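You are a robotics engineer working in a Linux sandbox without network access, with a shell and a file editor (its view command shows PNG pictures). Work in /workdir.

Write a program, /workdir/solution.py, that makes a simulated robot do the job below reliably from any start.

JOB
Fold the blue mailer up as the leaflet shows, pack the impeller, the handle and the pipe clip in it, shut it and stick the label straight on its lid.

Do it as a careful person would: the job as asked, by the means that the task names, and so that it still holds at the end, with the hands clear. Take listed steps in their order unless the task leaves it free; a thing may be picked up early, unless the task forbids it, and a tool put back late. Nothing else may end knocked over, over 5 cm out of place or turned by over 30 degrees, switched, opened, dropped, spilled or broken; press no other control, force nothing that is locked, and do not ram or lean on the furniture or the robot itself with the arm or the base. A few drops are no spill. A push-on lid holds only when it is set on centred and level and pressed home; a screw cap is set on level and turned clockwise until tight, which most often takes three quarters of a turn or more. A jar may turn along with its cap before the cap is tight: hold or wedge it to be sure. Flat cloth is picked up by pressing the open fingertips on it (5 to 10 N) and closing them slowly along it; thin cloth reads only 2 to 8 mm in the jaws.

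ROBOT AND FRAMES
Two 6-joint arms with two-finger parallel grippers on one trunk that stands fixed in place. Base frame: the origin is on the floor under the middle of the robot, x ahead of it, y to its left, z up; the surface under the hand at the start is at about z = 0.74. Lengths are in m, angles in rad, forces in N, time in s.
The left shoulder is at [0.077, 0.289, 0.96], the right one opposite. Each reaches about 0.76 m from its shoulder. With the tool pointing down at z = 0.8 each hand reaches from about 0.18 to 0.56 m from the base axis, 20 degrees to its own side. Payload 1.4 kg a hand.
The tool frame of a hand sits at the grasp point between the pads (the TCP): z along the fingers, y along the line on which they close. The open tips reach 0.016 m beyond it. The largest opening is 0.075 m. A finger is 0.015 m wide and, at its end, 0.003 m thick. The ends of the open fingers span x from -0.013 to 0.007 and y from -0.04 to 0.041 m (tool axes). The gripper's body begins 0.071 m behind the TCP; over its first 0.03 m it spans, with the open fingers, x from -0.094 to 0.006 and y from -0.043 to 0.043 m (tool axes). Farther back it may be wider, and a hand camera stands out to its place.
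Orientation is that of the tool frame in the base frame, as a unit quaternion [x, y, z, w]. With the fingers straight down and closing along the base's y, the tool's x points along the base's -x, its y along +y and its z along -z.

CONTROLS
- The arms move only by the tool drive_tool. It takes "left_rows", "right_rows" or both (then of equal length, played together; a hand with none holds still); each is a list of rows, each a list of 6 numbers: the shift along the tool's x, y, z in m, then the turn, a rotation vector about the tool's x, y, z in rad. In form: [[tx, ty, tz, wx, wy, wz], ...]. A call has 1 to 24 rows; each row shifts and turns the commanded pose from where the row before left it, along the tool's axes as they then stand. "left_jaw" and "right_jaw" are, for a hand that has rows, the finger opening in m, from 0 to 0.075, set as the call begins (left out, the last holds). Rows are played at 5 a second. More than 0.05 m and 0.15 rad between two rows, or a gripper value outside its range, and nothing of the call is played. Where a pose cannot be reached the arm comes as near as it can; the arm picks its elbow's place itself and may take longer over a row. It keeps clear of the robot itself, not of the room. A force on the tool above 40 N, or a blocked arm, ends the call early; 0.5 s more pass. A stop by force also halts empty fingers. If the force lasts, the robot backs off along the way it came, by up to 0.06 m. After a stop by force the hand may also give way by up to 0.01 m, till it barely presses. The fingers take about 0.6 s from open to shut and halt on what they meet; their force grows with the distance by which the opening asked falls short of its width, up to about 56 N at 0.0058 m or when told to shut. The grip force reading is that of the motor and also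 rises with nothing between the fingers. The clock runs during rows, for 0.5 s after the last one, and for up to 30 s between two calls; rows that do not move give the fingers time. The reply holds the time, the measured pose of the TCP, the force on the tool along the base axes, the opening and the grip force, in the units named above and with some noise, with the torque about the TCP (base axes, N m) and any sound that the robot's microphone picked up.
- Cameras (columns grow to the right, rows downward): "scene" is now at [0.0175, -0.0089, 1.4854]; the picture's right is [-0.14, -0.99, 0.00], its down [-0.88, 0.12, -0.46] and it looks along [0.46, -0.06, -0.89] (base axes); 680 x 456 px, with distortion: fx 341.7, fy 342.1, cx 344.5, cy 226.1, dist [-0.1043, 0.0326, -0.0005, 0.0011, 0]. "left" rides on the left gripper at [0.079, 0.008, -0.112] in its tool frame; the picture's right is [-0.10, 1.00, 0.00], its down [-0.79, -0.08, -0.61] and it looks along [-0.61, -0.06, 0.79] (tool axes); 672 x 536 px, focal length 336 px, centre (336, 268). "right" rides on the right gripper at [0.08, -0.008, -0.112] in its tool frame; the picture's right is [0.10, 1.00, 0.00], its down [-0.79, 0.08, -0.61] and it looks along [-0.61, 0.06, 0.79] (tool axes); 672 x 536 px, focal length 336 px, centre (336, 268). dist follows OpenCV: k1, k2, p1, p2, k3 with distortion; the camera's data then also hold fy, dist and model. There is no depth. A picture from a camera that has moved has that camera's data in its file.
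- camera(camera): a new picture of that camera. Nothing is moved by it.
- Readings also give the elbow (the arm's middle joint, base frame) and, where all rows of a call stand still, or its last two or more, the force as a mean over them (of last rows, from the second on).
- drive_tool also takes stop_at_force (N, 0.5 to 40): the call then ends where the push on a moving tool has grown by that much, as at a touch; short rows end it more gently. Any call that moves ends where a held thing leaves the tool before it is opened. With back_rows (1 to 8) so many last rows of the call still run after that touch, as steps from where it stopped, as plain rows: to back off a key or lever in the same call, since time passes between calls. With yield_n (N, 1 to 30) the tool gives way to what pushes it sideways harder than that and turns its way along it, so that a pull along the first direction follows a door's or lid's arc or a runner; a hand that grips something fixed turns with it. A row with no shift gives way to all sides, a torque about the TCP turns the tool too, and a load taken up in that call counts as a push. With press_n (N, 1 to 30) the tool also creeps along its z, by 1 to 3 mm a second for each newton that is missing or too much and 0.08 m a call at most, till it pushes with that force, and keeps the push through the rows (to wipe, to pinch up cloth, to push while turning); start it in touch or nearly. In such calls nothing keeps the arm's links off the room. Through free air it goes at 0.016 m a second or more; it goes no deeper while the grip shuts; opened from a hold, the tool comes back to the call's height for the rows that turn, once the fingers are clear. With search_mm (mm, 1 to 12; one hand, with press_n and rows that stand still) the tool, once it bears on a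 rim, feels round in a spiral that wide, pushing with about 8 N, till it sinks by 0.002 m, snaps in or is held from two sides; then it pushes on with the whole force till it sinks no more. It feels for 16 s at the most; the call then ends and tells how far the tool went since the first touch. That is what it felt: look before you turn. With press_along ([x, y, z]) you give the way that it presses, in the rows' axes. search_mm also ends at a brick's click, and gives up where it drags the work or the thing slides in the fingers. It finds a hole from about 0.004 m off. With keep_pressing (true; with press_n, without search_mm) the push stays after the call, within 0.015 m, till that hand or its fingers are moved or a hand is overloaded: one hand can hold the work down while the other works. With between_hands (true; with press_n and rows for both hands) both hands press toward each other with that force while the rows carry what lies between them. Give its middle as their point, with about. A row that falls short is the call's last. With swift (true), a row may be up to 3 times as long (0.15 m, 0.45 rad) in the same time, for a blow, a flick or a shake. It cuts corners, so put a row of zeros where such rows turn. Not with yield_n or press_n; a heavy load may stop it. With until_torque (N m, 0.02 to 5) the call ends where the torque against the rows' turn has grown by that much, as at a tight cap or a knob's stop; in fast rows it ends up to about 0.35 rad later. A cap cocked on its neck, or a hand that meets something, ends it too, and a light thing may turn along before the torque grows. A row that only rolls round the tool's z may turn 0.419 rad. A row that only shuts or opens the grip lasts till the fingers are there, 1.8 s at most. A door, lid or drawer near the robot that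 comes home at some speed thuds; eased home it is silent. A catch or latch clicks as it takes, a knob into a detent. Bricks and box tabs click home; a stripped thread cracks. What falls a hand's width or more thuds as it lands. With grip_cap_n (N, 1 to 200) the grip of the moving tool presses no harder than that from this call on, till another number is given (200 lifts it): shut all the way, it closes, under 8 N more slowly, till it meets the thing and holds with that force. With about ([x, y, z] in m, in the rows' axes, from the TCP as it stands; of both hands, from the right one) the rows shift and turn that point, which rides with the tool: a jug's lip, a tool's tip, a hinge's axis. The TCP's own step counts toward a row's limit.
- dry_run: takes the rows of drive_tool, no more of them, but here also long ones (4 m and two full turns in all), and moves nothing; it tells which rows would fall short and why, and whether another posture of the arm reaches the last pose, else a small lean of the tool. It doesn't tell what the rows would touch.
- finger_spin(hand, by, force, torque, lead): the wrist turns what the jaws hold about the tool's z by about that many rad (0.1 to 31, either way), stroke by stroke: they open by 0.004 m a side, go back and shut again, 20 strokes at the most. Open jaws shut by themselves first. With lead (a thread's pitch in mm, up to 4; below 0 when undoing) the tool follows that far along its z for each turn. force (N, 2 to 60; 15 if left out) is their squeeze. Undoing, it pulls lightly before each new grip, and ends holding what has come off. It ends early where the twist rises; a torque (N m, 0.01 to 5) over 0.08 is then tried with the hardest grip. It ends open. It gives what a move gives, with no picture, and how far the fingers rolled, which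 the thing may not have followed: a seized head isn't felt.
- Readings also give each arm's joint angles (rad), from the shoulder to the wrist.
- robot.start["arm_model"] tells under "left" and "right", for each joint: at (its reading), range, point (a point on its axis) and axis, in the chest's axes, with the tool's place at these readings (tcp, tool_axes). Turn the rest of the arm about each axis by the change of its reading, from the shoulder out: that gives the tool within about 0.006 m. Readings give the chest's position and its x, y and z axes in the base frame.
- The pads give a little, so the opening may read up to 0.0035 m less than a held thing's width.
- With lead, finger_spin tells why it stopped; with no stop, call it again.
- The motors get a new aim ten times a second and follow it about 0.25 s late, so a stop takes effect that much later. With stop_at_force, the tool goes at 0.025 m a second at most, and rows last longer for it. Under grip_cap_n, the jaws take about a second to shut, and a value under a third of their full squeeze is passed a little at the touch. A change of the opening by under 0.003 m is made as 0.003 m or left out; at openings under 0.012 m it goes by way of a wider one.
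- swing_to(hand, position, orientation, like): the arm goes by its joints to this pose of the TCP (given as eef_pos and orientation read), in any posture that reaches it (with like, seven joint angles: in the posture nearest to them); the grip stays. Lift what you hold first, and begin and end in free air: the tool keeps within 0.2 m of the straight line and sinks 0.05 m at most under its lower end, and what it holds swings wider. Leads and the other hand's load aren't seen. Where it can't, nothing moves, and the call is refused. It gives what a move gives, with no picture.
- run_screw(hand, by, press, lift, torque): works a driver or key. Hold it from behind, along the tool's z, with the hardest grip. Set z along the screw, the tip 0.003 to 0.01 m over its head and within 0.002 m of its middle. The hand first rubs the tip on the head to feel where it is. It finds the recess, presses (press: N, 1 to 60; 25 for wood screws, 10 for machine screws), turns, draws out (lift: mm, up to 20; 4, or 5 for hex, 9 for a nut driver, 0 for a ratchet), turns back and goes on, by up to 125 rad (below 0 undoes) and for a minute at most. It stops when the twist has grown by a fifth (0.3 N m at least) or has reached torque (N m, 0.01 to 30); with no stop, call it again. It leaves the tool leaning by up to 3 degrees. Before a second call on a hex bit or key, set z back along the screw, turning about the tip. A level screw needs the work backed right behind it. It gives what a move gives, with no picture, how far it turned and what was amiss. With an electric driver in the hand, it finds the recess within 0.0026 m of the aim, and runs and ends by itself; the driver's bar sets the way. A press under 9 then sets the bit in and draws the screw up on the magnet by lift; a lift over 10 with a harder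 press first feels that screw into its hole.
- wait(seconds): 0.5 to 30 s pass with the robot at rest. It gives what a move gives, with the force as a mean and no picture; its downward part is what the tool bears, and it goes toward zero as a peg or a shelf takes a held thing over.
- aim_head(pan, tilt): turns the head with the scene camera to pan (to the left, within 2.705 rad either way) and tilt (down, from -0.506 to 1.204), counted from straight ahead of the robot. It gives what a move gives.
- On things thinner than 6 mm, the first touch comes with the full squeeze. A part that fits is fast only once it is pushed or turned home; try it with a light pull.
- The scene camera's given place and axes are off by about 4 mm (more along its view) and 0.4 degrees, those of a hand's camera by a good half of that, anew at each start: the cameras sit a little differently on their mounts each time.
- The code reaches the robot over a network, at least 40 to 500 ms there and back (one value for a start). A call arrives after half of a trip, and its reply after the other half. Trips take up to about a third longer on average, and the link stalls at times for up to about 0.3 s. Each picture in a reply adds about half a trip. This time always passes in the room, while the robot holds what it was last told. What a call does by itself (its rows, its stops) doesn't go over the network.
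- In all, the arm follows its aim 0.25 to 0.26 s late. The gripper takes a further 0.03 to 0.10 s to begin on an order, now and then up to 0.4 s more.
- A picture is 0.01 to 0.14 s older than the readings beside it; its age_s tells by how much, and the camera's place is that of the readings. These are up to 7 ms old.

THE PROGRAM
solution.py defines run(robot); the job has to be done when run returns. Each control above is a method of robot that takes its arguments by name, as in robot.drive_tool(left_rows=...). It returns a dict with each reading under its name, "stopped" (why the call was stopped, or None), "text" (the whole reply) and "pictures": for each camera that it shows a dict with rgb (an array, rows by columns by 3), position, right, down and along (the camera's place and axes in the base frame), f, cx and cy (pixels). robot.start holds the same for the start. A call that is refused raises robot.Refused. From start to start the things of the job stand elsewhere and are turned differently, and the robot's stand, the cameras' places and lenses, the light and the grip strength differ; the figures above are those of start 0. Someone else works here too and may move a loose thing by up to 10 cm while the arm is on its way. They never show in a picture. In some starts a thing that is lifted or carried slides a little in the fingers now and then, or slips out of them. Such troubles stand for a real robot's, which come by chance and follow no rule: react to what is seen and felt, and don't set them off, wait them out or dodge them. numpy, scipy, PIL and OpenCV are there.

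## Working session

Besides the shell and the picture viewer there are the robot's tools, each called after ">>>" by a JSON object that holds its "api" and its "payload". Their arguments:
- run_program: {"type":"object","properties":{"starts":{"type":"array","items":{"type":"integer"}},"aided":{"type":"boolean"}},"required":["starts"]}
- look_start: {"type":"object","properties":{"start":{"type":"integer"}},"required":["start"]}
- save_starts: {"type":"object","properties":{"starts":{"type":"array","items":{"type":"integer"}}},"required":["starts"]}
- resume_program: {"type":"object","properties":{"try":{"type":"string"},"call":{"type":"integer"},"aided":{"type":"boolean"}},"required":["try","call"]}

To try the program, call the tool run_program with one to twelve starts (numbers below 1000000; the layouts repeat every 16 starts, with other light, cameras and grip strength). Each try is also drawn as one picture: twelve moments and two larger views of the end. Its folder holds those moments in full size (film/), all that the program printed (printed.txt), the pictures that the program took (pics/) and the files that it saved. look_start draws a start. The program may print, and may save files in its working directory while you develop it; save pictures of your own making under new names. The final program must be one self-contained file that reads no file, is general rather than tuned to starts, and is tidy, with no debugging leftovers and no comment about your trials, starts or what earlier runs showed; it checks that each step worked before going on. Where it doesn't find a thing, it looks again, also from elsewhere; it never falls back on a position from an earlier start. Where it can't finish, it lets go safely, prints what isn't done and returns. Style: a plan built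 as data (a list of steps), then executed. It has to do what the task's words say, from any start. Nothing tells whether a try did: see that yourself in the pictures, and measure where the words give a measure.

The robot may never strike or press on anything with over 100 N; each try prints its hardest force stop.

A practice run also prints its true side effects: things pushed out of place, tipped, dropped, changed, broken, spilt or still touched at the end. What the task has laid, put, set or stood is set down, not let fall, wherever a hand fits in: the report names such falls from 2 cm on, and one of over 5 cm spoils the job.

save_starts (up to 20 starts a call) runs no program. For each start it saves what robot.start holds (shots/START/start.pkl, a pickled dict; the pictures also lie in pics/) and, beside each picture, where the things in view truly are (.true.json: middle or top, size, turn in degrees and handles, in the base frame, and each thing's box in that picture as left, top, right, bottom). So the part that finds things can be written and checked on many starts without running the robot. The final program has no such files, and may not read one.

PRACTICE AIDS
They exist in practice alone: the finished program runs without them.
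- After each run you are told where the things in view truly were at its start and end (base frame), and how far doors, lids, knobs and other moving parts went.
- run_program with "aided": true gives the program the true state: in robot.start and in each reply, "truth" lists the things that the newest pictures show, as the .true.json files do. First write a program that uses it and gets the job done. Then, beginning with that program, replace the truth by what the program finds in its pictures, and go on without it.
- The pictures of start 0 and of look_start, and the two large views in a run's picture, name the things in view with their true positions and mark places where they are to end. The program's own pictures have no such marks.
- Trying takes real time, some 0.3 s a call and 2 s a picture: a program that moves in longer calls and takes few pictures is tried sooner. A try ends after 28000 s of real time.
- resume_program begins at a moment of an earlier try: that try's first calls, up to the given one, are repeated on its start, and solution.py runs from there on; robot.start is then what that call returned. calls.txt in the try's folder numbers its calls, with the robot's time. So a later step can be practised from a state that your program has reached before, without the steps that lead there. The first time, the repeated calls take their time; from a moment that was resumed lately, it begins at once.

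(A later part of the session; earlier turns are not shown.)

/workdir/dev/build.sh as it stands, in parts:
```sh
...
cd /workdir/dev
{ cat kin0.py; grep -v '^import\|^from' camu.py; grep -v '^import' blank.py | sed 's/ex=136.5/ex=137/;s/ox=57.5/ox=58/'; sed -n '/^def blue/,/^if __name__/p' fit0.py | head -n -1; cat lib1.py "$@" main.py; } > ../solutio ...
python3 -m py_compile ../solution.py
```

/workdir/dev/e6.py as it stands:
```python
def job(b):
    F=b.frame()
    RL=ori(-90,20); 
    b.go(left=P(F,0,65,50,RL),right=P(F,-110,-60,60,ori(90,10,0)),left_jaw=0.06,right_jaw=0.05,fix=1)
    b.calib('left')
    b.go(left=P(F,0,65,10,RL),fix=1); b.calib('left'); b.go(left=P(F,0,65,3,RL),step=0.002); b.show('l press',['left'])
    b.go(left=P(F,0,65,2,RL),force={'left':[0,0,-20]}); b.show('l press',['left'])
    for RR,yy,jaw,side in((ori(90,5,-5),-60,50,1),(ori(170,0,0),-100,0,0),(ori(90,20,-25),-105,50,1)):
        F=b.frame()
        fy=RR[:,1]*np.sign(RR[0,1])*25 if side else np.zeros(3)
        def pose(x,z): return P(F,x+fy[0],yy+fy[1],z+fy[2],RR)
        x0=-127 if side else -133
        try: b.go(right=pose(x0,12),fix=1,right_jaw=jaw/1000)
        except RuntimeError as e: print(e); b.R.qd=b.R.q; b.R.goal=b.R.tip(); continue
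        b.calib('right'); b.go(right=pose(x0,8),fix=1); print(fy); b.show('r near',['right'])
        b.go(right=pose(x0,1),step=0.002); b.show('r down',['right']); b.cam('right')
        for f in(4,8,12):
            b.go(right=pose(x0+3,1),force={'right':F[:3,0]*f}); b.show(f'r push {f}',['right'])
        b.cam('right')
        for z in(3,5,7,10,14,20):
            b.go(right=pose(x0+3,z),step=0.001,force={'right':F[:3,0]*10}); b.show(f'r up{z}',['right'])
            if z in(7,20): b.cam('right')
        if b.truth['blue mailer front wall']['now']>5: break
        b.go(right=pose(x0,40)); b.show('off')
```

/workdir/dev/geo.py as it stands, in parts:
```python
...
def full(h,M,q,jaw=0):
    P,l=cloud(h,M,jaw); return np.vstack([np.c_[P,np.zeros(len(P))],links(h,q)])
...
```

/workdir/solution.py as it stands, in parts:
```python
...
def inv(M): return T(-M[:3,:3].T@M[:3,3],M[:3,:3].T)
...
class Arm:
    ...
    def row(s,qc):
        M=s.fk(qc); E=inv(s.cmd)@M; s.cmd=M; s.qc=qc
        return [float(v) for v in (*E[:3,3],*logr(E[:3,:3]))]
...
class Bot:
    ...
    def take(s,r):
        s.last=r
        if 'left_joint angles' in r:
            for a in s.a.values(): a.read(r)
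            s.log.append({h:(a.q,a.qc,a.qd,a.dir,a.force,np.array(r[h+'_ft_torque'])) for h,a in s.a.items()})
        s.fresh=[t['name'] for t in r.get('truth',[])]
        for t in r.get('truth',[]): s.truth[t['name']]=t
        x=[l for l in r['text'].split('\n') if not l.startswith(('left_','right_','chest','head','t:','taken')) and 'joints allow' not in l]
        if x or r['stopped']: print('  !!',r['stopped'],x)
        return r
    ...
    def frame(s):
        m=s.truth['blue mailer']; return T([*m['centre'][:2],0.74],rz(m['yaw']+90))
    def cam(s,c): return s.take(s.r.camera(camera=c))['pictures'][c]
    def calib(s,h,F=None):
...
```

View /tmp/m.png

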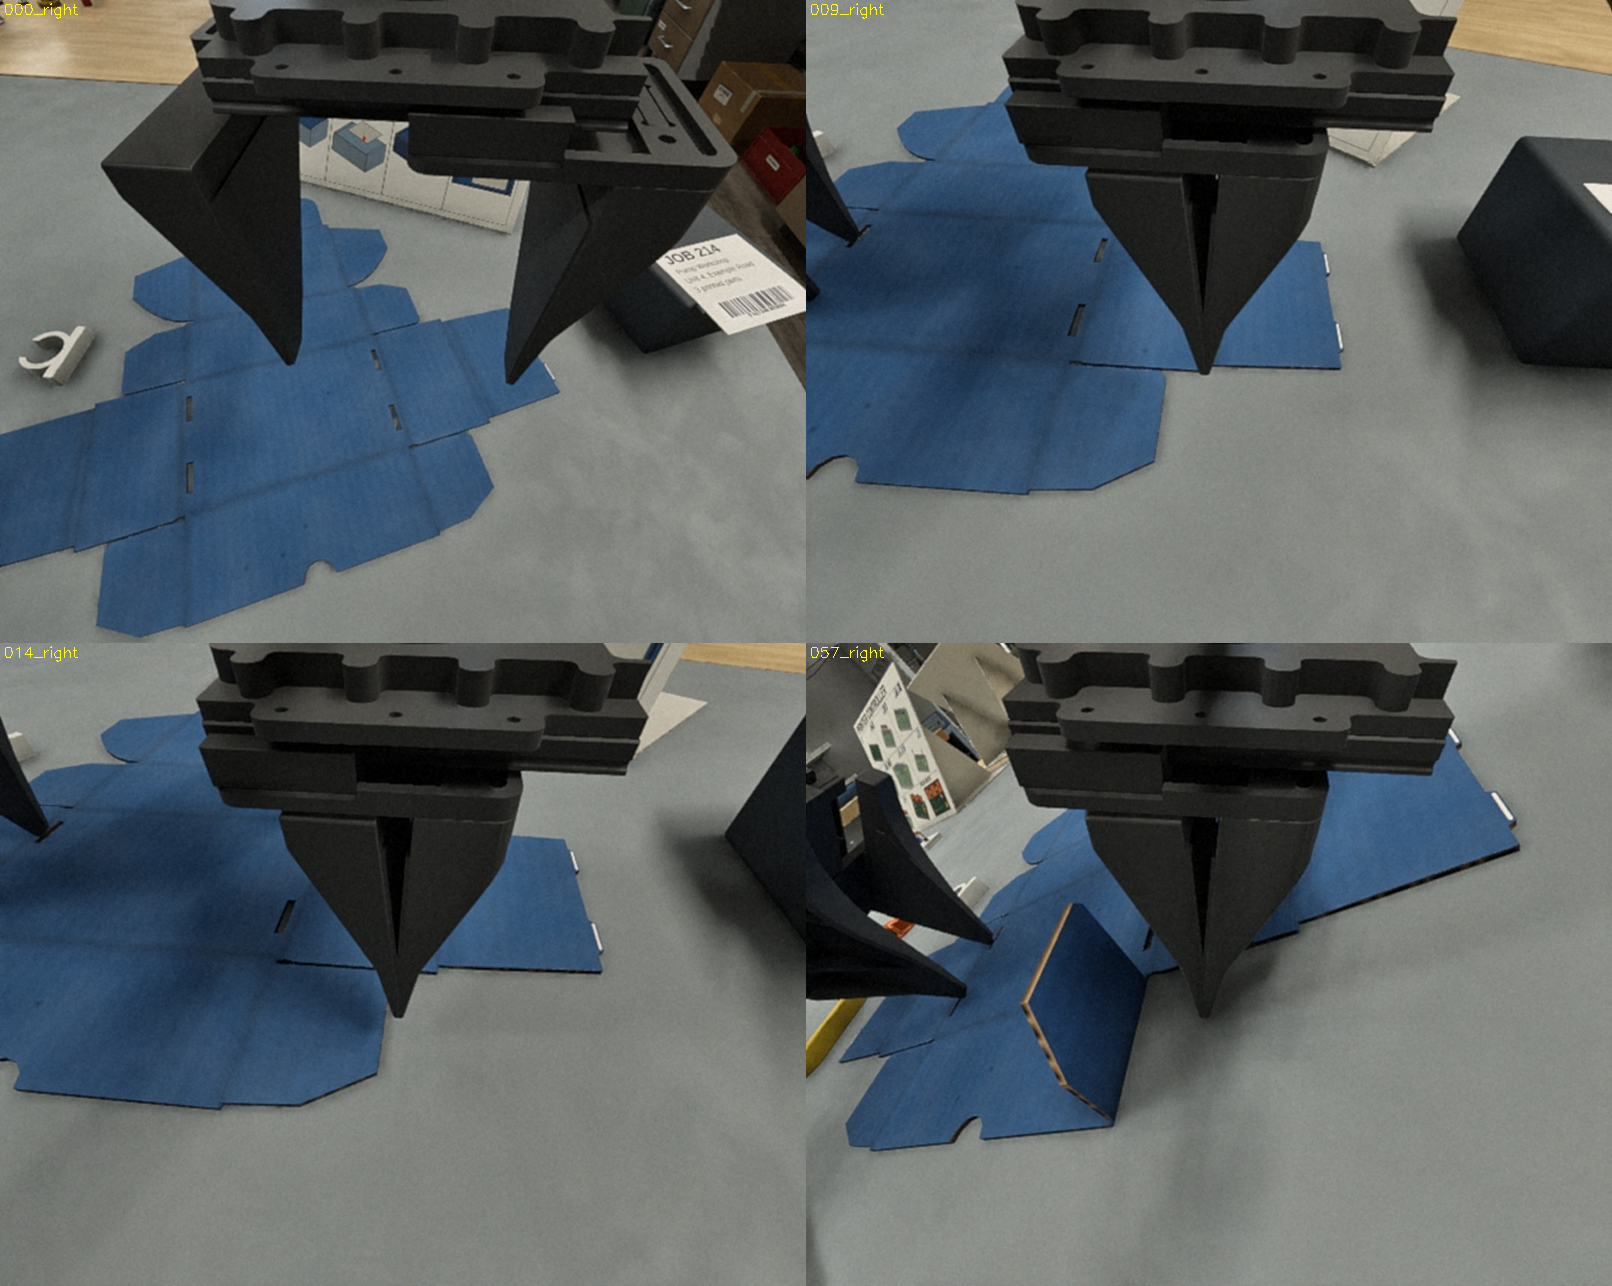

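```bash
mkdir -p /workdir/src; cd /workdir/src; cat > a_geom.py <<'E'
"""Fold the blue mailer, pack the three parts, shut it and stick the label on its lid."""
import cv2
import numpy as np
from scipy.ndimage import map_coordinates
from scipy.spatial.transform import Rotation

DEG = np.pi / 180
MM = 0.001
TABLE = 0.74
HANDS = ("left", "right")
SIGN = {"left": 1, "right": -1}
OTHER = {"left": "right", "right": "left"}


class Trouble(Exception):
    """A step did not go as it should."""


# ---------------------------------------------------------------- poses

def turn(vector):
    return cv2.Rodrigues(np.array(vector, float))[0]


def turn_of(matrix):
    return Rotation.from_matrix(matrix[:3, :3]).as_rotvec()


def about(axis, degrees):
    return turn(np.eye(3)["xyz".index(axis)] * degrees * DEG)


def pose(place=(0, 0, 0), axes=np.eye(3)):
    out = np.eye(4)
    out[:3, :3], out[:3, 3] = axes, place
    return out


def inverse(m):
    return pose(-m[:3, :3].T @ m[:3, 3], m[:3, :3].T)


def carry(m, points):
    return points @ m[:3, :3].T + m[:3, 3]


def pivot(point, vector):
    return pose(point, turn(vector)) @ pose(-point)


def aim(hand, heading=0, lean=0, side=0):
    """Tool axes, mirrored for the left hand. At zero the fingers point down and close along y.

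    heading turns the hand inward, lean points the fingers along the heading, side points them
    across it (inward at heading 0). Degrees."""
    s = -SIGN[hand]
    return about("z", s * heading) @ about("x", s * side) @ about("y", -lean) @ np.diag([-1.0, 1, -1])


def between(a, b, step, swing):
    """Poses from a (left out) to b, at most step metres and swing radians apart."""
    shift, spin = b[:3, 3] - a[:3, 3], turn_of(a[:3, :3].T @ b[:3, :3])
    n = int(max(1, np.ceil(np.linalg.norm(shift) / step), np.ceil(np.linalg.norm(spin) / swing)))
    return [pose(a[:3, 3] + shift * k / n, a[:3, :3] @ turn(spin * k / n)) for k in range(1, n + 1)]


def sin(degrees):
    return np.sin(degrees * DEG)


def cos(degrees):
    return np.cos(degrees * DEG)


E
cat > b_arm.py <<'E'
# ---------------------------------------------------------------- arms

JOINTS = [0, 1, 3, 4, 5, 6]
CHEST = np.array([0, 0, 0.96])
TIP = pose((0.002, 0, 0.016))
STIFFNESS = np.array([80, 80, 80, 10, 10, 10.0])
LAG_UP = np.array([5.7, 15, 12, 8, 9.5, 11.5]) * 1e-3
LAG_DOWN = np.array([-5.7, -21, -14, -13, -10.5, -10.5]) * 1e-3
LEVER = np.array([0.35, 0.4, 0.4, 0.24, 0.18, 0.05])


class Arm:
    """Kinematics of one arm, and the commands that make up for its soft, rubbing joints."""

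    def __init__(self, hand, start):
        model = start["arm_model"][hand]
        self.hand = hand
        self.home = np.array(model["at"])[JOINTS]
        self.limits = np.array(model["range"])[JOINTS]
        self.points = np.array(model["point"])[JOINTS] + CHEST
        self.axes = np.array(model["axis"])[JOINTS]
        self.axes /= np.linalg.norm(self.axes, axis=1)[:, None]
        u, _, v = np.linalg.svd(np.array(model["tool_axes"]).T)
        self.tool = pose(np.array(model["tcp"]) + CHEST, u @ v)
        self.offset = np.zeros(6)
        self.lag_up, self.lag_down = LAG_UP.copy(), LAG_DOWN.copy()
        self.read(start)
        self.resync()

    def resync(self):
        self.sent, self.wanted = self.q.copy(), self.q.copy()
        self.way, self.load = np.zeros(6), np.zeros(6)

    def chain(self, q):
        """The TCP's pose, and a point and the axis of each joint."""
        m, points, axes = np.eye(4), [], []
        for point, axis, angle in zip(self.points, self.axes, q - self.home):
            points.append(carry(m, point))
            axes.append(m[:3, :3] @ axis)
            m = m @ pivot(point, axis * angle)
        return m @ self.tool, np.array(points), np.array(axes)

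    def jacobian(self, q, at=np.eye(4)):
        m, points, axes = self.chain(q)
        m = m @ at
        return m, np.vstack([np.cross(axes, m[:3, 3] - points).T, axes.T])

    def read(self, reply):
        q = np.array(reply[self.hand + "_joint angles"])[JOINTS]
        m, jac = self.jacobian(q)
        miss = reply[self.hand + "_eef_pos"] - m[:3, 3]
        self.q = q + jac[:3].T @ np.linalg.solve(jac[:3] @ jac[:3].T + 0.03 * np.eye(3), miss)
        self.force = np.array(reply[self.hand + "_force"])
        self.jaw = reply[self.hand + "_gripper_width"]

    @property
    def tip(self):
        """Where the fingertips truly are."""
        return self.chain(self.q + self.offset)[0] @ TIP

    @property
    def goal(self):
        """Where the fingertips were last meant to be."""
        return self.chain(self.wanted + self.offset)[0] @ TIP

    def solve(self, target, q):
        """Joint readings near q that put the fingertips at target, or None."""
        weight = np.array([1, 1, 1, 0.2, 0.2, 0.2])
        for _ in range(40):
            m, jac = self.jacobian(q + self.offset, TIP)
            miss = weight * np.r_[target[:3, 3] - m[:3, 3], turn_of(target[:3, :3] @ m[:3, :3].T)]
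            if np.linalg.norm(miss) < 3e-5:
                return q
            jac = weight[:, None] * jac
            step = np.linalg.solve(jac.T @ jac + 1e-5 * np.eye(6), jac.T @ miss)
            q = np.clip(q + step * min(1, 0.4 / np.abs(step).max()), *(self.limits + [0.03, -0.03]).T)
        return None

    def commands(self, path, forces):
        """Joint commands that follow the path while the fingertips push with the given forces."""
        q, way, out = self.wanted, self.way, []
        for target, force in zip(path, forces):
            before, q = q, self.solve(target, q)
            if q is None:
                raise Trouble(f"the {self.hand} hand can't reach {np.round(target[:3, 3], 3)}")
            way = np.where(np.abs(q - before) > 4e-4, np.sign(q - before), way)
            lag = (self.lag_up * (1 + way) + self.lag_down * (1 - way)) / 2
            load = self.jacobian(q, TIP)[1][:3].T @ force / STIFFNESS
            out.append(np.clip(q + lag + load, *(self.limits + [0.02, -0.02]).T))
        self.wanted, self.way, self.load = q, way, load
        return out

    def learn(self, before):
        """Note how far each joint trailed, and turn back those that ran too far."""
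        lag, miss = self.sent - self.load - self.q, self.wanted - self.q
        slid = (miss * self.way > 0) | ((self.q - before) * self.way > 0.0015)
        up = np.clip(lag, LAG_UP - 0.012, LAG_UP + 0.015)
        down = np.clip(lag, LAG_DOWN - 0.015, LAG_DOWN + 0.012)
        self.lag_up = np.where(slid & (self.way > 0), up, self.lag_up)
        self.lag_down = np.where(slid & (self.way < 0), down, self.lag_down)
        self.way = np.where(np.abs(miss) * LEVER > 0.0004, np.sign(miss), self.way)

    def step(self, a, b):
        m = inverse(self.chain(a)[0]) @ self.chain(b)[0]
        return np.r_[m[:3, 3], turn_of(m)]

    def hulls(self):
        """Corner points of the convex parts of the hand and the arm."""
        m, points, _ = self.chain(self.q + self.offset)
        parts = [[(x, s * (self.jaw / 2 + y), z) for z, xs, ys in FINGER for x in xs for y in ys] for s in (1, -1)]
        half = max(0.046, self.jaw / 2 + 0.026)
        parts.append([(x, y, z) for x in (-0.094, 0.01) for y in (-half, half) for z in (-0.1, -0.053)])
        parts = [carry(m, np.array(part)) for part in parts]
        ball = np.array([(x, y, z) for x in (-1, 1) for y in (-1, 1) for z in (-1, 1)]) * 0.033
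        ends = [carry(m, np.array([-0.044, 0, -0.1])), *points[:0:-1]]
        parts += [np.vstack([a + ball, b + ball]) for a, b in zip(ends, ends[1:])]
        lens = carry(m, np.array([0.085, 0, -0.12]))
        return parts, np.vstack([lens + 0.7 * ball, ends[0] + 0.5 * ball])


FINGER = ((0.017, (-0.004, 0.008), (0, 0.004)), (-0.055, (-0.094, 0.009), (0, 0.025)))


E
cat > c_model.py <<'E'
# ---------------------------------------------------------------- the mailer

CARD = 3 * MM


def die_line():
    """Each panel of the flat blank: parent, a point and the axis of its crease, outline.

    Millimetres; x runs from the front wall to the lid, y to the left. The outline begins with the
    crease to the parent."""
    panels = {
        "base": (None, None, None, [(-56.5, -88.4), (56.5, -88.4), (56.5, 88.4), (-56.5, 88.4)]),
        "front": ("base", (-56.5, 0), (0, 1), [(-56.5, -85), (-56.5, 85), (-124, 85), (-124, -85)]),
        "back": ("base", (56.5, 0), (0, -1), [(56.5, 85), (56.5, -85), (124.5, -85), (124.5, 85)]),
        "lid": ("back", (124.5, 0), (0, -1), [(124.5, 77.5), (124.5, -77.5), (234.3, -77.5), (234.3, 77.5)]),
        "tuck": ("lid", (234.3, 0), (0, -1), [(234.3, 72.6), (234.3, -72.6), (276, -72.6), (290, -66.7),
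                                              (295.8, -52.6), (295.8, 52.6), (290, 66.7), (276, 72.6)]),
    }
    ear = [(60, 85), (121, 85), (121, 111), (106, 137), (60, 137)]
    sided = {
        "outer": ("base", [(-58, 88.4), (58, 88.4), (58, 156.5), (-58, 156.5)]),
        "top": ("{} outer", [(-54, 156.5), (54, 156.5), (54, 163.2), (-54, 163.2)]),
        "inner": ("{} top", [(-53.7, 163.2), (53.7, 163.2), (51, 228.5), (-51, 228.5)]),
        "front ear": ("front", [(-x, y) for x, y in ear]),
        "back ear": ("back", ear),
        "wing": ("lid", [(126, 77.5), (226.6, 77.5), (207, 135.7), (172, 135.7), (153, 122), (137, 102)]),
    }
    for side, s in SIGN.items():
        for name, (parent, outline) in sided.items():
            panels[f"{side} {name}"] = (parent.format(side), (0, s * outline[0][1]), (s, 0),
                                        [(x, s * y) for x, y in outline])
    return panels


class Panel:
    def __init__(self, name, parent, point, axis, outline):
        self.name, self.parent = name, parent
        if parent:
            self.point, self.axis = np.r_[point, 0] * MM, np.r_[axis, 0.0]
        self.corners = np.c_[outline, np.zeros(len(outline))] * MM
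        sides = np.roll(self.corners, -1, 0) - self.corners
        self.normals = np.cross(sides, (0, 0, 1)) / np.linalg.norm(sides, axis=1)[:, None]
        self.normals *= np.sign((self.corners[0] - self.corners.mean(0)) @ self.normals[0])
        self.reach = (self.normals * self.corners).sum(1)
        rim = []
        for k, (corner, side) in enumerate(zip(self.corners, sides)):
            n = max(1, int(np.linalg.norm(side) / 0.004))
            rim += [(*(corner + side * (i + 0.5) / n), *self.normals[k]) for i in range(n)]
        self.rim = np.array(rim)


PANELS = {name: Panel(name, *data) for name, data in die_line().items()}
CREASES = list(PANELS)[1:]


def rim_points():
    """Points along all outlines: place, outward normal, panel, whether the card is cut there."""
    rim = np.vstack([p.rim for p in PANELS.values()])
    owner = np.concatenate([np.full(len(p.rim), k) for k, p in enumerate(PANELS.values())])
    beyond = rim[:, :3] + rim[:, 3:] * 0.5 * MM
    cut = ~np.any([(beyond @ p.normals.T < p.reach).all(1) for p in PANELS.values()], 0)
    keep = ~((rim[:, 0] < -0.12) & (np.abs(rim[:, 1]) < 0.013))
    keep &= ~((np.abs(rim[:, 1]) > 0.228) & (np.abs(np.abs(rim[:, 0]) - 0.029) < 0.012))
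    return rim[keep, :3], rim[keep, 3:], owner[keep], cut[keep]


def hangs_on(name, crease):
    return name is not None and (name == crease or hangs_on(PANELS[name].parent, crease))


RIM, RIM_OUT, RIM_PANEL, RIM_CUT = rim_points()
RIM_MOVED = np.array([[hangs_on(name, crease) for crease in CREASES] for name in PANELS])[RIM_PANEL]


def panel_poses(frame, angles):
    poses = {"base": frame @ pose((0, 0, CARD / 2))}
    for name, angle in zip(CREASES, angles):
        panel = PANELS[name]
        poses[name] = poses[panel.parent] @ pivot(panel.point, panel.axis * angle)
    return poses


def first_hit(poses, eye, points):
    """Where the rays from the eye through the points first meet the card (1 is at the point)."""
    nearest = np.full(len(points), np.inf)
    for name, m in poses.items():
        panel, origin, rays = PANELS[name], (eye - m[:3, 3]) @ m[:3, :3], (points - eye) @ m[:3, :3]
        t = (np.copysign(CARD / 2, origin[2]) - origin[2]) / (rays[:, 2] + 1e-12)
        inside = ((origin + t[:, None] * rays) @ panel.normals.T < panel.reach).all(1) & (t > 0)
        nearest = np.where(inside, np.minimum(nearest, t), nearest)
    return nearest


E
cat > d_track.py <<'E'
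# ---------------------------------------------------------------- seeing

class View:
    """A picture with its lens, its colours evened out, and the camera's pose."""

    def __init__(self, name, picture):
        self.name = name
        self.focus = np.array([picture["f"], picture.get("fy", picture["f"])])
        self.centre = np.array([picture["cx"], picture["cy"]])
        self.dist = np.array(picture.get("dist", np.zeros(5)))
        axes = np.c_[picture["right"], picture["down"], picture["along"]]
        self.told = pose(picture["position"], Rotation.from_matrix(axes).as_matrix())
        self.pose = self.told
        rgb = cv2.GaussianBlur(np.asarray(picture["rgb"]).astype(np.float32), (0, 0), 0.6)
        spread = (rgb.max(2) - rgb.min(2)) / (rgb.max(2) + 1)
        grey = rgb[(spread < 0.3) & (rgb.mean(2) > 70)]
        white = np.median(grey / grey.mean(1)[:, None], 0) if len(grey) > 2000 else np.ones(3)
        self.rgb = rgb / white.astype(np.float32)
        self.blue = self.rgb[..., 2] - self.rgb[..., 0]
        self.tint = self.blue / (self.rgb[..., 2] + self.rgb[..., 0] + 20)
        self.hidden = np.zeros(self.blue.shape, np.uint8)

    @property
    def eye(self):
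        return self.pose[:3, 3]

    def depth(self, points):
        return (points - self.eye) @ self.pose[:3, 2]

    def project(self, points):
        local = (points - self.eye) @ self.pose[:3, :3]
        x, y = (local[:, :2] / np.maximum(local[:, 2:], 0.005)).T
        k1, k2, p1, p2, k3 = self.dist
        r = np.minimum(x * x + y * y, 2.0)
        gain = 1 + k1 * r + k2 * r * r + k3 * r ** 3
        flat = np.c_[x * gain + 2 * p1 * x * y + p2 * (r + 2 * x * x),
                     y * gain + p1 * (r + 2 * y * y) + 2 * p2 * x * y]
        return flat * self.focus + self.centre

    def hide(self, hulls):
        """Mark what the robot's own parts cover."""
        self.hidden[:] = 0
        for corners in hulls:
            corners = corners[self.depth(corners) > 0.015]
            if len(corners) > 2:
                outline = cv2.convexHull(np.clip(self.project(corners), -9000, 9000).astype(np.int32))
                cv2.fillConvexPoly(self.hidden, outline, 1)
        self.hidden = cv2.dilate(self.hidden, np.ones((7, 7), np.uint8))

    def sample(self, image, pixels, outside=0.0, order=1):
        return map_coordinates(image, [pixels[..., 1], pixels[..., 0]], order=order, cval=outside)

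    def covered(self, pixels):
        return self.sample(self.hidden, pixels, 1, 0) > 0

    def blue_ends(self, pixels, normals, radius):
        """How far along each normal the blue ends, the nearest such place within radius, or nan."""
        steps = np.arange(-np.ceil(radius.max()) - 3, np.ceil(radius.max()) + 3.1, 0.5)
        line = pixels[:, None] + normals[:, None] * steps[None, :, None]
        blue, tint, covered = self.sample(self.blue, line), self.sample(self.tint, line), self.covered(line)
        n = len(steps)

        def at(values, k):
            return values[:, 6 + k:n - 6 + k]

        inside = (at(blue, -3) + at(blue, -5)) / 2
        good = (at(tint, -4) > 0.22) & (at(tint, -6) > 0.22) & ~at(covered, -4) & ~at(covered, 4)
        good &= np.minimum(at(tint, 2), at(tint, 4)) < 0.55 * at(tint, -5)
        good &= np.minimum(at(blue, 2), at(blue, 4)) < 0.5 * inside
        slope = [at(blue, k - 1) - at(blue, k + 1) for k in (-1, 0, 1)]
        good &= (slope[1] >= slope[0]) & (slope[1] > slope[2]) & (slope[1] > 0.17 * inside)
        found = steps[6:-6] + 0.25 * (slope[0] - slope[2]) / np.minimum(slope[0] - 2 * slope[1] + slope[2], -1e-3)
        found = np.where(good & (np.abs(steps[6:-6]) <= radius[:, None]), found, np.inf)
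        best = found[np.arange(len(found)), np.abs(found).argmin(1)]
        return np.where(np.isfinite(best), best, np.nan)


PLACE = np.arange(3)
ANGLE = {name: 3 + k for k, name in enumerate(CREASES)}
OFFSET = {hand: 3 + len(CREASES) + 6 * k + np.arange(6) for k, hand in enumerate(HANDS)}
MOUNT = {name: 15 + len(CREASES) + 6 * k + np.arange(6) for k, name in enumerate(HANDS + ("scene",))}
PLAY = np.array([6, 5, 7, 6, 4, 4]) * 1e-3


class Tracker:
    """A Kalman filter over the mailer's place and creases and the errors of arms and cameras.

    It fits the outlines of the panels to the edges of the blue in a picture."""

    def __init__(self, arms):
        self.arms = arms
        sigma = np.full(MOUNT["scene"][-1] + 1, 0.3 * DEG)
        for hand in HANDS:
            sigma[OFFSET[hand]] = 0.02, 0.025, 0.025, 0.025, 0.035, 0.04
            sigma[MOUNT[hand]] = [0.002] * 3 + [0.25 * DEG] * 3
        sigma[MOUNT["scene"]] = [0.003, 0.003, 0.005] + [0.35 * DEG] * 3
        self.x, self.cov = np.zeros(len(sigma)), np.diag(sigma ** 2)
        self.seen_at = {hand: arms[hand].q for hand in HANDS}

    @property
    def frame(self):
        return pose((*self.x[:2], TABLE), turn((0, 0, self.x[2])))

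    @property
    def poses(self):
        return panel_poses(self.frame, self.x[3:3 + len(CREASES)])

    def angle(self, name):
        return self.x[ANGLE[name]] / DEG

    def doubt(self, name):
        return np.sqrt(self.cov[ANGLE[name], ANGLE[name]]) / DEG

    def loosen(self, index, sigma):
        self.cov[index, index] += np.square(sigma)

    def expect(self, name, degrees, within):
        k = ANGLE[name]
        self.cov[k, :] = self.cov[:, k] = 0
        self.x[k], self.cov[k, k] = degrees * DEG, (within * DEG) ** 2

    def shaken(self, mm, degrees):
        self.loosen(PLACE, (mm * MM, mm * MM, degrees * DEG))

    def place_camera(self, view):
        """Put the view where the camera truly is; returns the axes and points of the arm's joints."""
        mount = self.x[MOUNT[view.name]]
        view.pose = view.told @ pose(mount[:3], turn(mount[3:]))
        for hand, arm in self.arms.items():
            arm.offset = self.x[OFFSET[hand]]
        if view.name in HANDS:
            arm = self.arms[view.name]
            true, points, axes = arm.chain(arm.q + arm.offset)
            view.pose = true @ inverse(arm.chain(arm.q)[0]) @ view.pose
            return axes, points

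    def prepare(self, view):
        if view.name in HANDS:
            q = self.arms[view.name].q
            moved = min(1, 0.15 + np.linalg.norm(q - self.seen_at[view.name]) / 0.5)
            self.loosen(OFFSET[view.name], PLAY * moved)
            self.seen_at[view.name] = q
        self.place_camera(view)
        hulls = []
        for hand, arm in self.arms.items():
            parts, camera = arm.hulls()
            hulls += parts[:3] if hand == view.name else parts + [camera]
        view.hide(hulls)

    def outline(self, view, wanted=slice(None)):
        """The rim points that should show as edges: index, place, pixel, normal, pixels per metre."""
        poses = self.poses
        index = np.arange(len(RIM))[wanted]
        m = np.array(list(poses.values()))[RIM_PANEL[index]]
        points = np.einsum("nij,nj->ni", m[:, :3, :3], RIM[index]) + m[:, :3, 3]
        out, face = np.einsum("nij,nj->ni", m[:, :3, :3], RIM_OUT[index]), m[:, :3, 2]
        sight = view.eye - points
        far = np.linalg.norm(sight, axis=1)
        sight /= far[:, None]
        facing = (face * sight).sum(1)
        points = points + face * np.sign(facing)[:, None] * CARD / 2
        across = np.cross(np.cross(out, face), sight)
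        across *= (np.sign((across * out).sum(1)) / (np.linalg.norm(across, axis=1) + 1e-9))[:, None]
        pixels = view.project(points)
        along = view.project(points + np.cross(out, face) * MM) - pixels
        normals = along[:, ::-1] * (1, -1) / (np.linalg.norm(along, axis=1)[:, None] + 1e-9)
        scale = ((view.project(points + across * MM) - pixels) * normals).sum(1) / MM
        normals *= np.sign(scale)[:, None]
        scale = np.abs(scale)
        gap = across * (3 / (scale + 1e-9))[:, None]
        ok = (view.depth(points) > 0.03) & (np.abs(facing) > 0.12) & ~view.covered(pixels)
        ok &= np.abs(first_hit(poses, view.eye, points - gap) - 1) * far < 0.001 + 5 / (scale * np.abs(facing) + 1e-9)
        behind = first_hit(poses, view.eye, points + gap)
        ok &= np.isinf(behind) | (RIM_CUT[index] & ((out * sight).sum(1) * CARD * scale > 1.2) & (behind > 1))
        return index[ok], points[ok], pixels[ok], normals[ok], (across * scale[:, None])[ok]

    def slopes(self, view, index, points, gain):
        """How each edge moves in the picture with each unknown."""
        moment = np.cross(points, gain)

        def turning(axes, pivots):
            return moment @ axes.T + gain @ np.cross(pivots, axes).T

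        poses, jac = self.poses, np.zeros((len(index), len(self.x)))
        jac[:, :2] = gain[:, :2]
        jac[:, 2:3] = turning(np.array([[0, 0, 1.0]]), self.frame[:3, 3])
        axes = np.array([poses[n][:3, :3] @ PANELS[n].axis for n in CREASES])
        pivots = np.array([carry(poses[n], PANELS[n].point) for n in CREASES])
        jac[:, 3:3 + len(CREASES)] = turning(axes, pivots) * RIM_MOVED[index]
        if view.name in HANDS:
            jac[:, OFFSET[view.name]] = -turning(*self.place_camera(view))
        jac[:, MOUNT[view.name]] = -np.c_[gain @ view.pose[:3, :3], turning(view.pose[:3, :3].T, view.eye)]
        return jac

    def fit(self, view, rounds=9):
        """Update from one picture. Returns, for the rim points in view, their index and whether they match."""
        start, prior = self.x.copy(), np.linalg.inv(self.cov)
        information = prior
        for k in range(rounds):
            self.place_camera(view)
            index, points, pixels, normals, gain = self.outline(view)
            if len(index) < 8:
                return index, np.zeros(len(index), bool)
            jac, scale = self.slopes(view, index, points, gain), np.linalg.norm(gain, axis=1)
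            noise = np.hypot(0.5, scale * np.where(RIM_CUT[index], 0.5, 1.2) * MM)
            spread = np.sqrt(((jac @ self.cov) * jac).sum(1)) * 0.6 ** k
            miss = view.blue_ends(pixels, normals, np.clip(3 * spread, 1.5 + 2 * noise, 45))
            ok = np.isfinite(miss)
            step, loose = np.zeros(len(start)), np.hypot(noise, 0.6 * spread)[ok]
            for _ in range(4):
                weight = 0.25 / noise[ok] ** 2 / (1 + ((miss[ok] - jac[ok] @ step) / loose) ** 2) ** 2
                weight *= (noise[ok] / loose) ** 1
                information = prior + jac[ok].T @ (weight[:, None] * jac[ok])
                step = np.linalg.solve(information, jac[ok].T @ (weight * miss[ok]) + prior @ (start - self.x))
            self.x = self.x + step
        self.cov = np.linalg.inv(information)
        self.place_camera(view)
        return index, np.abs(np.nan_to_num(miss, nan=99)) < 0.7 + 1.5 * noise


E
cat > e_rig.py <<'E'
# ---------------------------------------------------------------- the robot

class Rig:
    """The robot's controls in terms of true fingertip poses, and what is known of the scene."""

    def __init__(self, robot):
        self.robot = robot
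        self.arms = {hand: Arm(hand, robot.start) for hand in HANDS}
        self.mailer = Tracker(self.arms)

    def call(self, control, **arguments):
        reply = getattr(self.robot, control)(**arguments)
        if "left_joint angles" in reply:
            for arm in self.arms.values():
                arm.read(reply)
        return reply

    def wait(self, seconds):
        self.call("wait", seconds=float(seconds))

    def picture(self, camera):
        view = View(camera, self.call("camera", camera=camera)["pictures"][camera])
        self.mailer.prepare(view)
        return view

    def look(self, camera):
        return self.mailer.fit(self.picture(camera))

    def at(self, x, y, z, axes):
        """A pose given in the mailer's frame, in millimetres."""
        return self.mailer.frame @ pose(np.array([x, y, z]) * MM, axes)

    def along(self, x, y, z):
        return self.mailer.frame[:3, :3] @ np.array([x, y, z], float)

    def where(self, hand):
        """The fingertips in the mailer's frame, in millimetres."""
        return carry(inverse(self.mailer.frame), self.arms[hand].tip[:3, 3]) / MM

    def play(self, commands, rest, options):
        """Send joint commands to the arms as rows, followed by rest rows that stand still."""
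        rows = {hand: [] for hand in commands}
        for k in range(max(map(len, commands.values())) + rest):
            ends = {hand: (self.arms[hand].sent, qs[min(k, len(qs) - 1)]) for hand, qs in commands.items()}
            steps = [self.arms[hand].step(*ends[hand]) for hand in ends]
            n = 1 + int(max(max(np.linalg.norm(s[:3]) / 0.045, np.linalg.norm(s[3:]) / 0.135) for s in steps))
            for hand, (a, b) in ends.items():
                qs = np.linspace(a, b, n + 1)
                rows[hand] += [self.arms[hand].step(*pair).tolist() for pair in zip(qs, qs[1:])]
                self.arms[hand].sent = b
        for k in range(0, len(rows[hand]), 24):
            reply = self.call("drive_tool", **{hand + "_rows": rows[hand][k:k + 24] for hand in rows}, **options)
            if reply["stopped"] or "out of reach" in reply["text"]:
                for hand in rows:
                    self.arms[hand].resync()
                raise Trouble(f"the move was cut short: {reply['stopped'] or reply['text'][-200:]}")

    def move(self, hand, targets, force=(0, 0, 0), step=25, swing=6, jaw=None, settle=0, rest=2, **options):
        """Take the fingertips through the targets, step mm and swing degrees a row.

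        force is the push of the fingertips (one, or one for each target); settle is how often a
        remaining miss is corrected."""
        arm = self.arms[hand]
        targets = targets if isinstance(targets, list) else [targets]
        path, forces = [arm.goal], []
        for target, push in zip(targets, np.broadcast_to(force, (len(targets), 3))):
            piece = between(path[-1], target, step * MM, swing * DEG)
            path += piece
            forces += [push] * len(piece)
        if jaw is not None:
            options[hand + "_jaw"] = jaw * MM
        before = arm.q
        self.play({hand: arm.commands(path[1:], forces)}, rest, options)
        for _ in range(settle):
            if np.linalg.norm((arm.tip - path[-1])[:3, 3]) < 0.9 * MM:
                break
            arm.learn(before)
            before = arm.q
            self.play({hand: arm.commands(path[-1:], forces[-1:])}, 1, {})


E
cat > z_dev.py <<'E'
# ---- dev harness
import pickle, traceback, zlib, base64, time
np.set_printoptions(precision=1, suppress=True, linewidth=200)
TN={'front wall':'front','back wall':'back','lid':'lid','tuck flap':'tuck'}
for _s in HANDS: TN.update({f'{_s} outer wall':f'{_s} outer',f'{_s} wall top':f'{_s} top',f'{_s} inner wall':f'{_s} inner',f'{_s} front ear':f'{_s} front ear',f'{_s} back ear':f'{_s} back ear',f'{_s} lid wing':f'{_s} wing'})
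def short(n): return ''.join(w[0] for w in n.split()) if ' ' in n else n
class DevRig(Rig):
    seed=True
    def __init__(s,robot):
        super().__init__(robot); s.truth={}; s.n=0; s.t=0; s.fresh={}; s.note(robot.start)
    def note(s,r):
        s.t=r.get('t',s.t)
        if r.get('truth'): s.fresh={}
        for t in r.get('truth',[]):
            s.truth[t['name']]=t
            if t['name'][12:] in TN and 'now' in t: s.fresh[TN[t['name'][12:]]]=t['now']
        x=[l for l in r['text'].split('\n') if not l.startswith(('left_','right_','chest','head','t:','taken')) and 'joints allow' not in l]
        if x or r['stopped']: print('  !!',s.n,r['stopped'],str(x)[:250])
    def call(s,control,**a):
        r=super().call(control,**a); s.n+=1; s.note(r)
        if control=='camera': s.pic=r['pictures'][a['camera']]
        return r
    def __getstate__(s): return {k:v for k,v in s.__dict__.items() if k not in('robot','pic')}
    def reseed(s,pos=False):
        m=s.truth['blue mailer']; k=s.mailer
        d=np.r_[m['centre'][:2],(m['yaw']+90)*DEG]-k.x[:3]
        if pos or np.abs(d[:2]).max()>0.012 or abs(d[2])>3*DEG: k.x[:3]+=d; k.shaken(4,1.5)
        for n,a in s.fresh.items(): k.expect(n,a,1.5)
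    def picture(s,c):
        if s.seed: s.reseed()
        v=super().picture(c); s.view=None
        pickle.dump((c,s.pic,s.mailer,s.truth,s.fresh),open(f'look{s.n:03d}.pkl','wb'))
        return v
    def look(s,c):
        t0=s.arms[c].tip if c in HANDS else None; f0=s.mailer.frame
        i,ok=super().look(c)
        if t0 is not None: print(f'  look{s.n} {c} {ok.sum()}/{len(i)} d',((inverse(s.mailer.frame)@s.arms[c].tip)-(inverse(f0)@t0))[:3,3]*1000)
        return i,ok
    def show(s,tag,*hs):
        o=f'{tag} #{s.n} '
        for h in hs: o+=f"{h[0]}:{s.where(h)} F{np.round(s.arms[h].force@s.mailer.frame[:3,:3]).astype(int)} j{s.arms[h].jaw*1000:.0f} "
        m=s.truth.get('blue mailer')
        if m: o+=f"box({m['centre'][0]*1000:.0f},{m['centre'][1]*1000:.0f},{m['yaw']+90:.0f}{',t%d'%m['tilt'] if m['tilt'] else ''}) "+' '.join(f'{short(n)}={a:.0f}' for n,a in sorted(s.fresh.items()) if abs(a)>1.5)
        print(o)
def run(robot):
    k0=0
    if RESUME:
        k0,st=pickle.loads(zlib.decompress(base64.b64decode(RESUME))); rig=DevRig.__new__(DevRig); rig.robot=robot
        rig.arms={h:Arm.__new__(Arm) for h in HANDS}; rig.mailer=Tracker.__new__(Tracker)
        for h in HANDS: rig.arms[h].__dict__.update(st['arms'][h])
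        rig.mailer.__dict__.update(st['mailer'],arms=rig.arms); rig.__dict__.update(st['rig'])
    else: rig=DevRig(robot)
    try:
        for k,(f,*a) in list(enumerate(DEV))[k0:]:
            print('==',k,f.__name__,*a,f'@{rig.n} t={rig.t}')
            st=dict(arms={h:rig.arms[h].__dict__ for h in HANDS},mailer={n:v for n,v in rig.mailer.__dict__.items() if n!='arms'},rig={n:v for n,v in rig.__dict__.items() if n not in('robot','pic','arms','mailer')})
            pickle.dump((k,st),open(f'ck{k}.pkl','wb'))
            if f is stop: break
            f(rig,*a)
    except Exception as e: print('EXC',repr(e),[(f.name,f.lineno) for f in traceback.extract_tb(e.__traceback__)][1:])
def stop(rig): pass
E
cat > mk.py <<'E'
#!/usr/bin/env python3
"mk.py exp.py [run stage]: build a dev solution, optionally resuming at a stage of an earlier run"
import sys,glob,zlib,base64,pickle,os,py_compile
os.chdir('/workdir/src'); s=''.join(open(f).read() for f in sorted(glob.glob('[a-y]_*.py')))+open('z_dev.py').read()+open(sys.argv[1]).read()
r='None'
if len(sys.argv)>2:
    d=glob.glob(f'../runs/{int(sys.argv[2]):03d}_*')[0]; b=open(f'{d}/ck{sys.argv[3]}.pkl','rb').read(); r=repr(base64.b64encode(zlib.compress(b)))
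    print('resume',os.path.basename(d),pickle.loads(b)[1]['rig']['n'])
open('../solution.py','w').write(s+f'\nRESUME={r}\n'); py_compile.compile('../solution.py',doraise=True)
E
chmod +x mk.py; mkdir -p x
cat > x/x1.py <<'E'
def park(rig,h):
    rig.move(h,pose((0.28,SIGN[h]*0.36,0.97),aim(h)),step=40)
def init(rig):
    rig.reseed(True)
    for h in HANDS: park(rig,h)
    rig.look('scene')
def drag(rig,h,x,y,yaw):
    R=aim(h,0,-8)
    rig.move(h,[rig.at(0,0,150,R),rig.at(0,0,60,R)],jaw=70); rig.look(h)
    rig.move(h,rig.at(0,0,10,R),settle=1); rig.move(h,rig.at(0,0,2,R),step=3,force=(0,0,-7)); rig.show('press',h)
    F=pose((x,y,TABLE),about('z',yaw))
    rig.move(h,F@pose((0,0,0.002),R),step=8,swing=3,force=(0,0,-7)); rig.show('drag',h)
    rig.move(h,rig.arms[h].tip,step=8);
    rig.move(h,pose((0,0,0.06))@rig.arms[h].goal); rig.show('up',h); rig.mailer.shaken(5,2); rig.look(h)
    rig.move(h,pose((0,0,0.1))@rig.arms[h].goal); park(rig,h); rig.look('scene')
def hold(rig,h,y=152,f=22):
    s=SIGN[h]; R=aim(h,90,15)
    rig.move(h,[rig.at(0,s*y,150,R),rig.at(0,s*y,40,R)],jaw=70); rig.look(h)
    rig.move(h,rig.at(0,s*y,9,R),settle=1); rig.move(h,rig.at(0,s*y,3,R),step=3,force=(0,0,-4))
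    rig.move(h,rig.at(0,s*y,3,R),force=(0,0,-f)); rig.mailer.shaken(2,0.7); rig.look(h); rig.show('hold',h)
def lift(rig,h,hinge,out,L,R,top):
    "friction lift of a flap: hinge point (x,y), outward direction, length"
    hinge=np.array([*hinge,0.]); out=np.array([*out,0.]); Z=np.array([0,0,1.])
    p=lambda r,a,z=0: rig.at(*(hinge+r*(out*cos(a)+Z*sin(a))+Z*z),R)
    rig.move(h,[p(L+7,0,120),p(L+7,0,30)],jaw=0,settle=1); rig.look(h)
    rig.move(h,p(L+7,0,8),settle=3); rig.look(h); rig.move(h,p(L+7,0,7),settle=2)
    rig.move(h,p(L+7,0,-1),step=2,force=-2*Z); rig.show('down',h)
    rig.move(h,p(L+3,0,-1),force=rig.along(*(-5*out-2*Z))); rig.show('push',h)
    A=np.arange(5,top+1,5)
    rig.move(h,[p(L+3,a,-1) for a in A],step=3,force=[rig.along(*(-5*(out*cos(a)+Z*sin(a)))) for a in A]); rig.show('lifted',h)
    rig.move(h,p(L+18,top-3),step=6); rig.show('free',h)
def back(rig,h):
    s=SIGN[h]
    lift(rig,h,(85,s*85),(0,s),52,aim(h,0,2),35)
    R=aim(h,0,20,55)
    rig.move(h,rig.at(100,s*150,30,R),settle=1); rig.look(h)
    rig.move(h,rig.at(100,s*146,4,R),settle=3); rig.show('low',h)
    rig.move(h,rig.at(100,s*110,5,R),step=5); rig.show('in',h)
    rig.move(h,rig.at(104,s*85,7,R),step=5,force=rig.along(0,-s*3,0)); rig.show('in',h); rig.look(OTHER[h]); rig.look(h)
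    rig.move(h,rig.at(104,s*68,12,R),step=5,force=rig.along(0,-s*3,0)); rig.show('in',h); rig.look(OTHER[h]); rig.look(h)
def back2(rig,h):
    s=SIGN[h]
    def p(a,r=50): return rig.at(56.5+r*cos(a)+5*sin(a),s*66,1.5+r*sin(a)-5*cos(a),aim(h,0,np.interp(a,[20,70],[20,0]),np.interp(a,[20,60,130,160],[55,68,68,58])))
    a0=20
    for A in(45,70,95,120,140,160):
        As=np.arange(a0+5,A+1,5); a0=A
        rig.move(h,[p(a) for a in As],step=6,force=[rig.along(-sin(a),0,cos(a))*a/40 for a in As]); rig.show(f'arc{A}',h)
        if A in(70,120,160): rig.look(OTHER[h]); rig.look('scene')
    rig.wait(3)
    rig.move(h,[p(a) for a in range(150,59,-10)],step=10); rig.show('back',h); rig.look(OTHER[h]); rig.look(h); rig.look('scene')
DEV=[(init,),(drag,'left',0.345,0.04,0),(hold,'right'),(back,'left'),(back2,'left'),(stop,)]
E
./mk.py x/x1.py
cd /workdir; python3 - <<'E'
import pickle,json,glob,time
from solution import *
st=pickle.load(open('shots/0/start.pkl','rb'))
arms={h:Arm(h,st) for h in HANDS}; k=Tracker(arms); k.x[:3]=0.395,-0.12,22*DEG; k.shaken(4,1.5)
for c in('scene','left','right'):
    t=time.time(); v=View(c,st['pictures'][c]); k.prepare(v); i,ok=k.fit(v); print(c,ok.sum(),len(i),k.x[:2]*1000,k.x[2]/DEG,k.x[OFFSET['left']]*1e3,k.x[OFFSET['right']]*1e3,time.time()-t)
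E
```

```text
scene 309 328 [ 393.9 -117.7] 21.957495165342962 [0. 0. 0. 0. 0. 0.] [0. 0. 0. 0. 0. 0.] 0.2063891887664795
left 233 244 [ 392.8 -118.8] 21.97300612336378 [-16.4   1.7  -2.6  10.1 -13.2 -13.9] [0. 0. 0. 0. 0. 0.] 0.2605249881744385
right 270 282 [ 393.5 -119.5] 22.016598871973997 [-15.    3.6  -4.9  10.2 -12.7 -11.7] [ 3.8  4.6  5.2 -5.2 29.9 37.9] 0.247666597366333
```

>>> {"api": "run_program", "payload": {"starts": [11], "aided": true}}

```text
start 11: the program ran to its end; ended at 5 s after 3 calls; force stops 0; side effects: none; picture: runs/018_start11/film.png
truly, at the start (base frame, m): blue mailer middle [0.256, 0.042, 0.741], turned -98.0 degrees; impeller middle [0.341, 0.363, 0.748], turned -130.0 degrees; blue mailer inside top [0.26, 0.042, 0.743], turned -98.0 degrees; handle middle [0.527, 0.298, 0.748], turned 97.0 degrees; pipe clip middle [0.423, 0.427, 0.748], turned 170.0 degrees; label middle [0.232, -0.3, 0.815], turned -119.0 degrees; label feeder middle [0.264, -0.319, 0.777], turned -119.0 degrees; blue mailer right lid wing middle [0.419, -0.084, 0.741], turned to 0.0 degrees (shut 90.0, open 0.0); blue mailer right inner wall middle [0.228, -0.152, 0.741], turned to 0.0 degrees (shut 90.0, open 0.0); blue mailer right back ear middle [0.329, -0.079, 0.741], turned to 0.0 degrees (shut 90.0, open 0.0); blue mailer right wall top middle [0.234, -0.116, 0.741], turned to 0.0 degrees (shut 90.0, open 0.0); blue mailer right outer wall middle [0.239, -0.079, 0.741], turned to -0.0 degrees (shut 90.0, open 0.0); blue mailer lid middle [0.434, 0.017, 0.741], turned to -0.0 degrees (shut 90.0, open 0.0); blue mailer tuck flap middle [0.518, 0.006, 0.741], turned to -0.0 degrees (shut 90.0, open 0.0); blue mailer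 back wall middle [0.346, 0.03, 0.741], turned to -0.0 degrees (shut 90.0, open 0.0); blue mailer left inner wall middle [0.283, 0.237, 0.741], turned to 0.0 degrees (shut 90.0, open 0.0)
truly, at the end (base frame, m): blue mailer middle [0.256, 0.042, 0.741], turned -98.0 degrees; impeller middle [0.341, 0.363, 0.748], turned -130.0 degrees; blue mailer inside top [0.26, 0.042, 0.743], turned -98.0 degrees; handle middle [0.527, 0.298, 0.748], turned 97.0 degrees; pipe clip middle [0.423, 0.427, 0.748], turned 170.0 degrees; label middle [0.232, -0.3, 0.815], turned -119.0 degrees; label feeder middle [0.264, -0.319, 0.777], turned -119.0 degrees; blue mailer left inner wall middle [0.283, 0.237, 0.741], turned to 0.0 degrees (shut 90.0, open 0.0); blue mailer left wall top middle [0.278, 0.201, 0.741], turned to 0.0 degrees (shut 90.0, open 0.0); blue mailer left outer wall middle [0.273, 0.164, 0.741], turned to -0.0 degrees (shut 90.0, open 0.0); blue mailer right inner wall middle [0.228, -0.152, 0.741], turned to 0.0 degrees (shut 90.0, open 0.0); blue mailer left front ear middle [0.183, 0.164, 0.741], turned to -0.0 degrees (shut 90.0, open 0.0); blue mailer left back ear middle [0.359, 0.139, 0.741], turned to 0.0 degrees (shut 90.0, open 0.0); blue mailer right wall top middle [0.234, -0.116, 0.741], turned to 0.0 degrees (shut 90.0, open 0.0); blue mailer right outer wall middle [0.239, -0.079, 0.741], turned to -0.0 degrees (shut 90.0, open 0.0); blue mailer right back ear middle [0.329, -0.079, 0.741], turned to 0.0 degrees (shut 90.0, open 0.0)
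truly, parts that move: blue mailer right lid wing turns from 90 (shut) to 0 (open) degrees: 0 at the start, 0 to 0 on the way, 0 at the end; blue mailer right inner wall turns from 90 (shut) to 0 (open) degrees: 0 at the start, 0 to 0 on the way, 0 at the end; blue mailer right back ear turns from 90 (shut) to 0 (open) degrees: 0 at the start, 0 to 0 on the way, 0 at the end; blue mailer right wall top turns from 90 (shut) to 0 (open) degrees: 0 at the start, 0 to 0 on the way, 0 at the end; blue mailer right outer wall turns from 90 (shut) to 0 (open) degrees: -0 at the start, -0 to -0 on the way, -0 at the end; blue mailer lid turns from 90 (shut) to 0 (open) degrees: -0 at the start, -0 to -0 on the way, -0 at the end; blue mailer tuck flap turns from 90 (shut) to 0 (open) degrees: -0 at the start, -0 to -0 on the way, -0 at the end; blue mailer back wall turns from 90 (shut) to 0 (open) degrees: -0 at the start, -0 to -0 on the way, -0 at the end
== 0 init @0 t=0.0
EXC PicklingError("Can't pickle <class '<run_path>.Tracker'>: import of module '<run_path>' failed") [('init', 658), ('look', 627), ('look', 537), ('picture', 623)]
```

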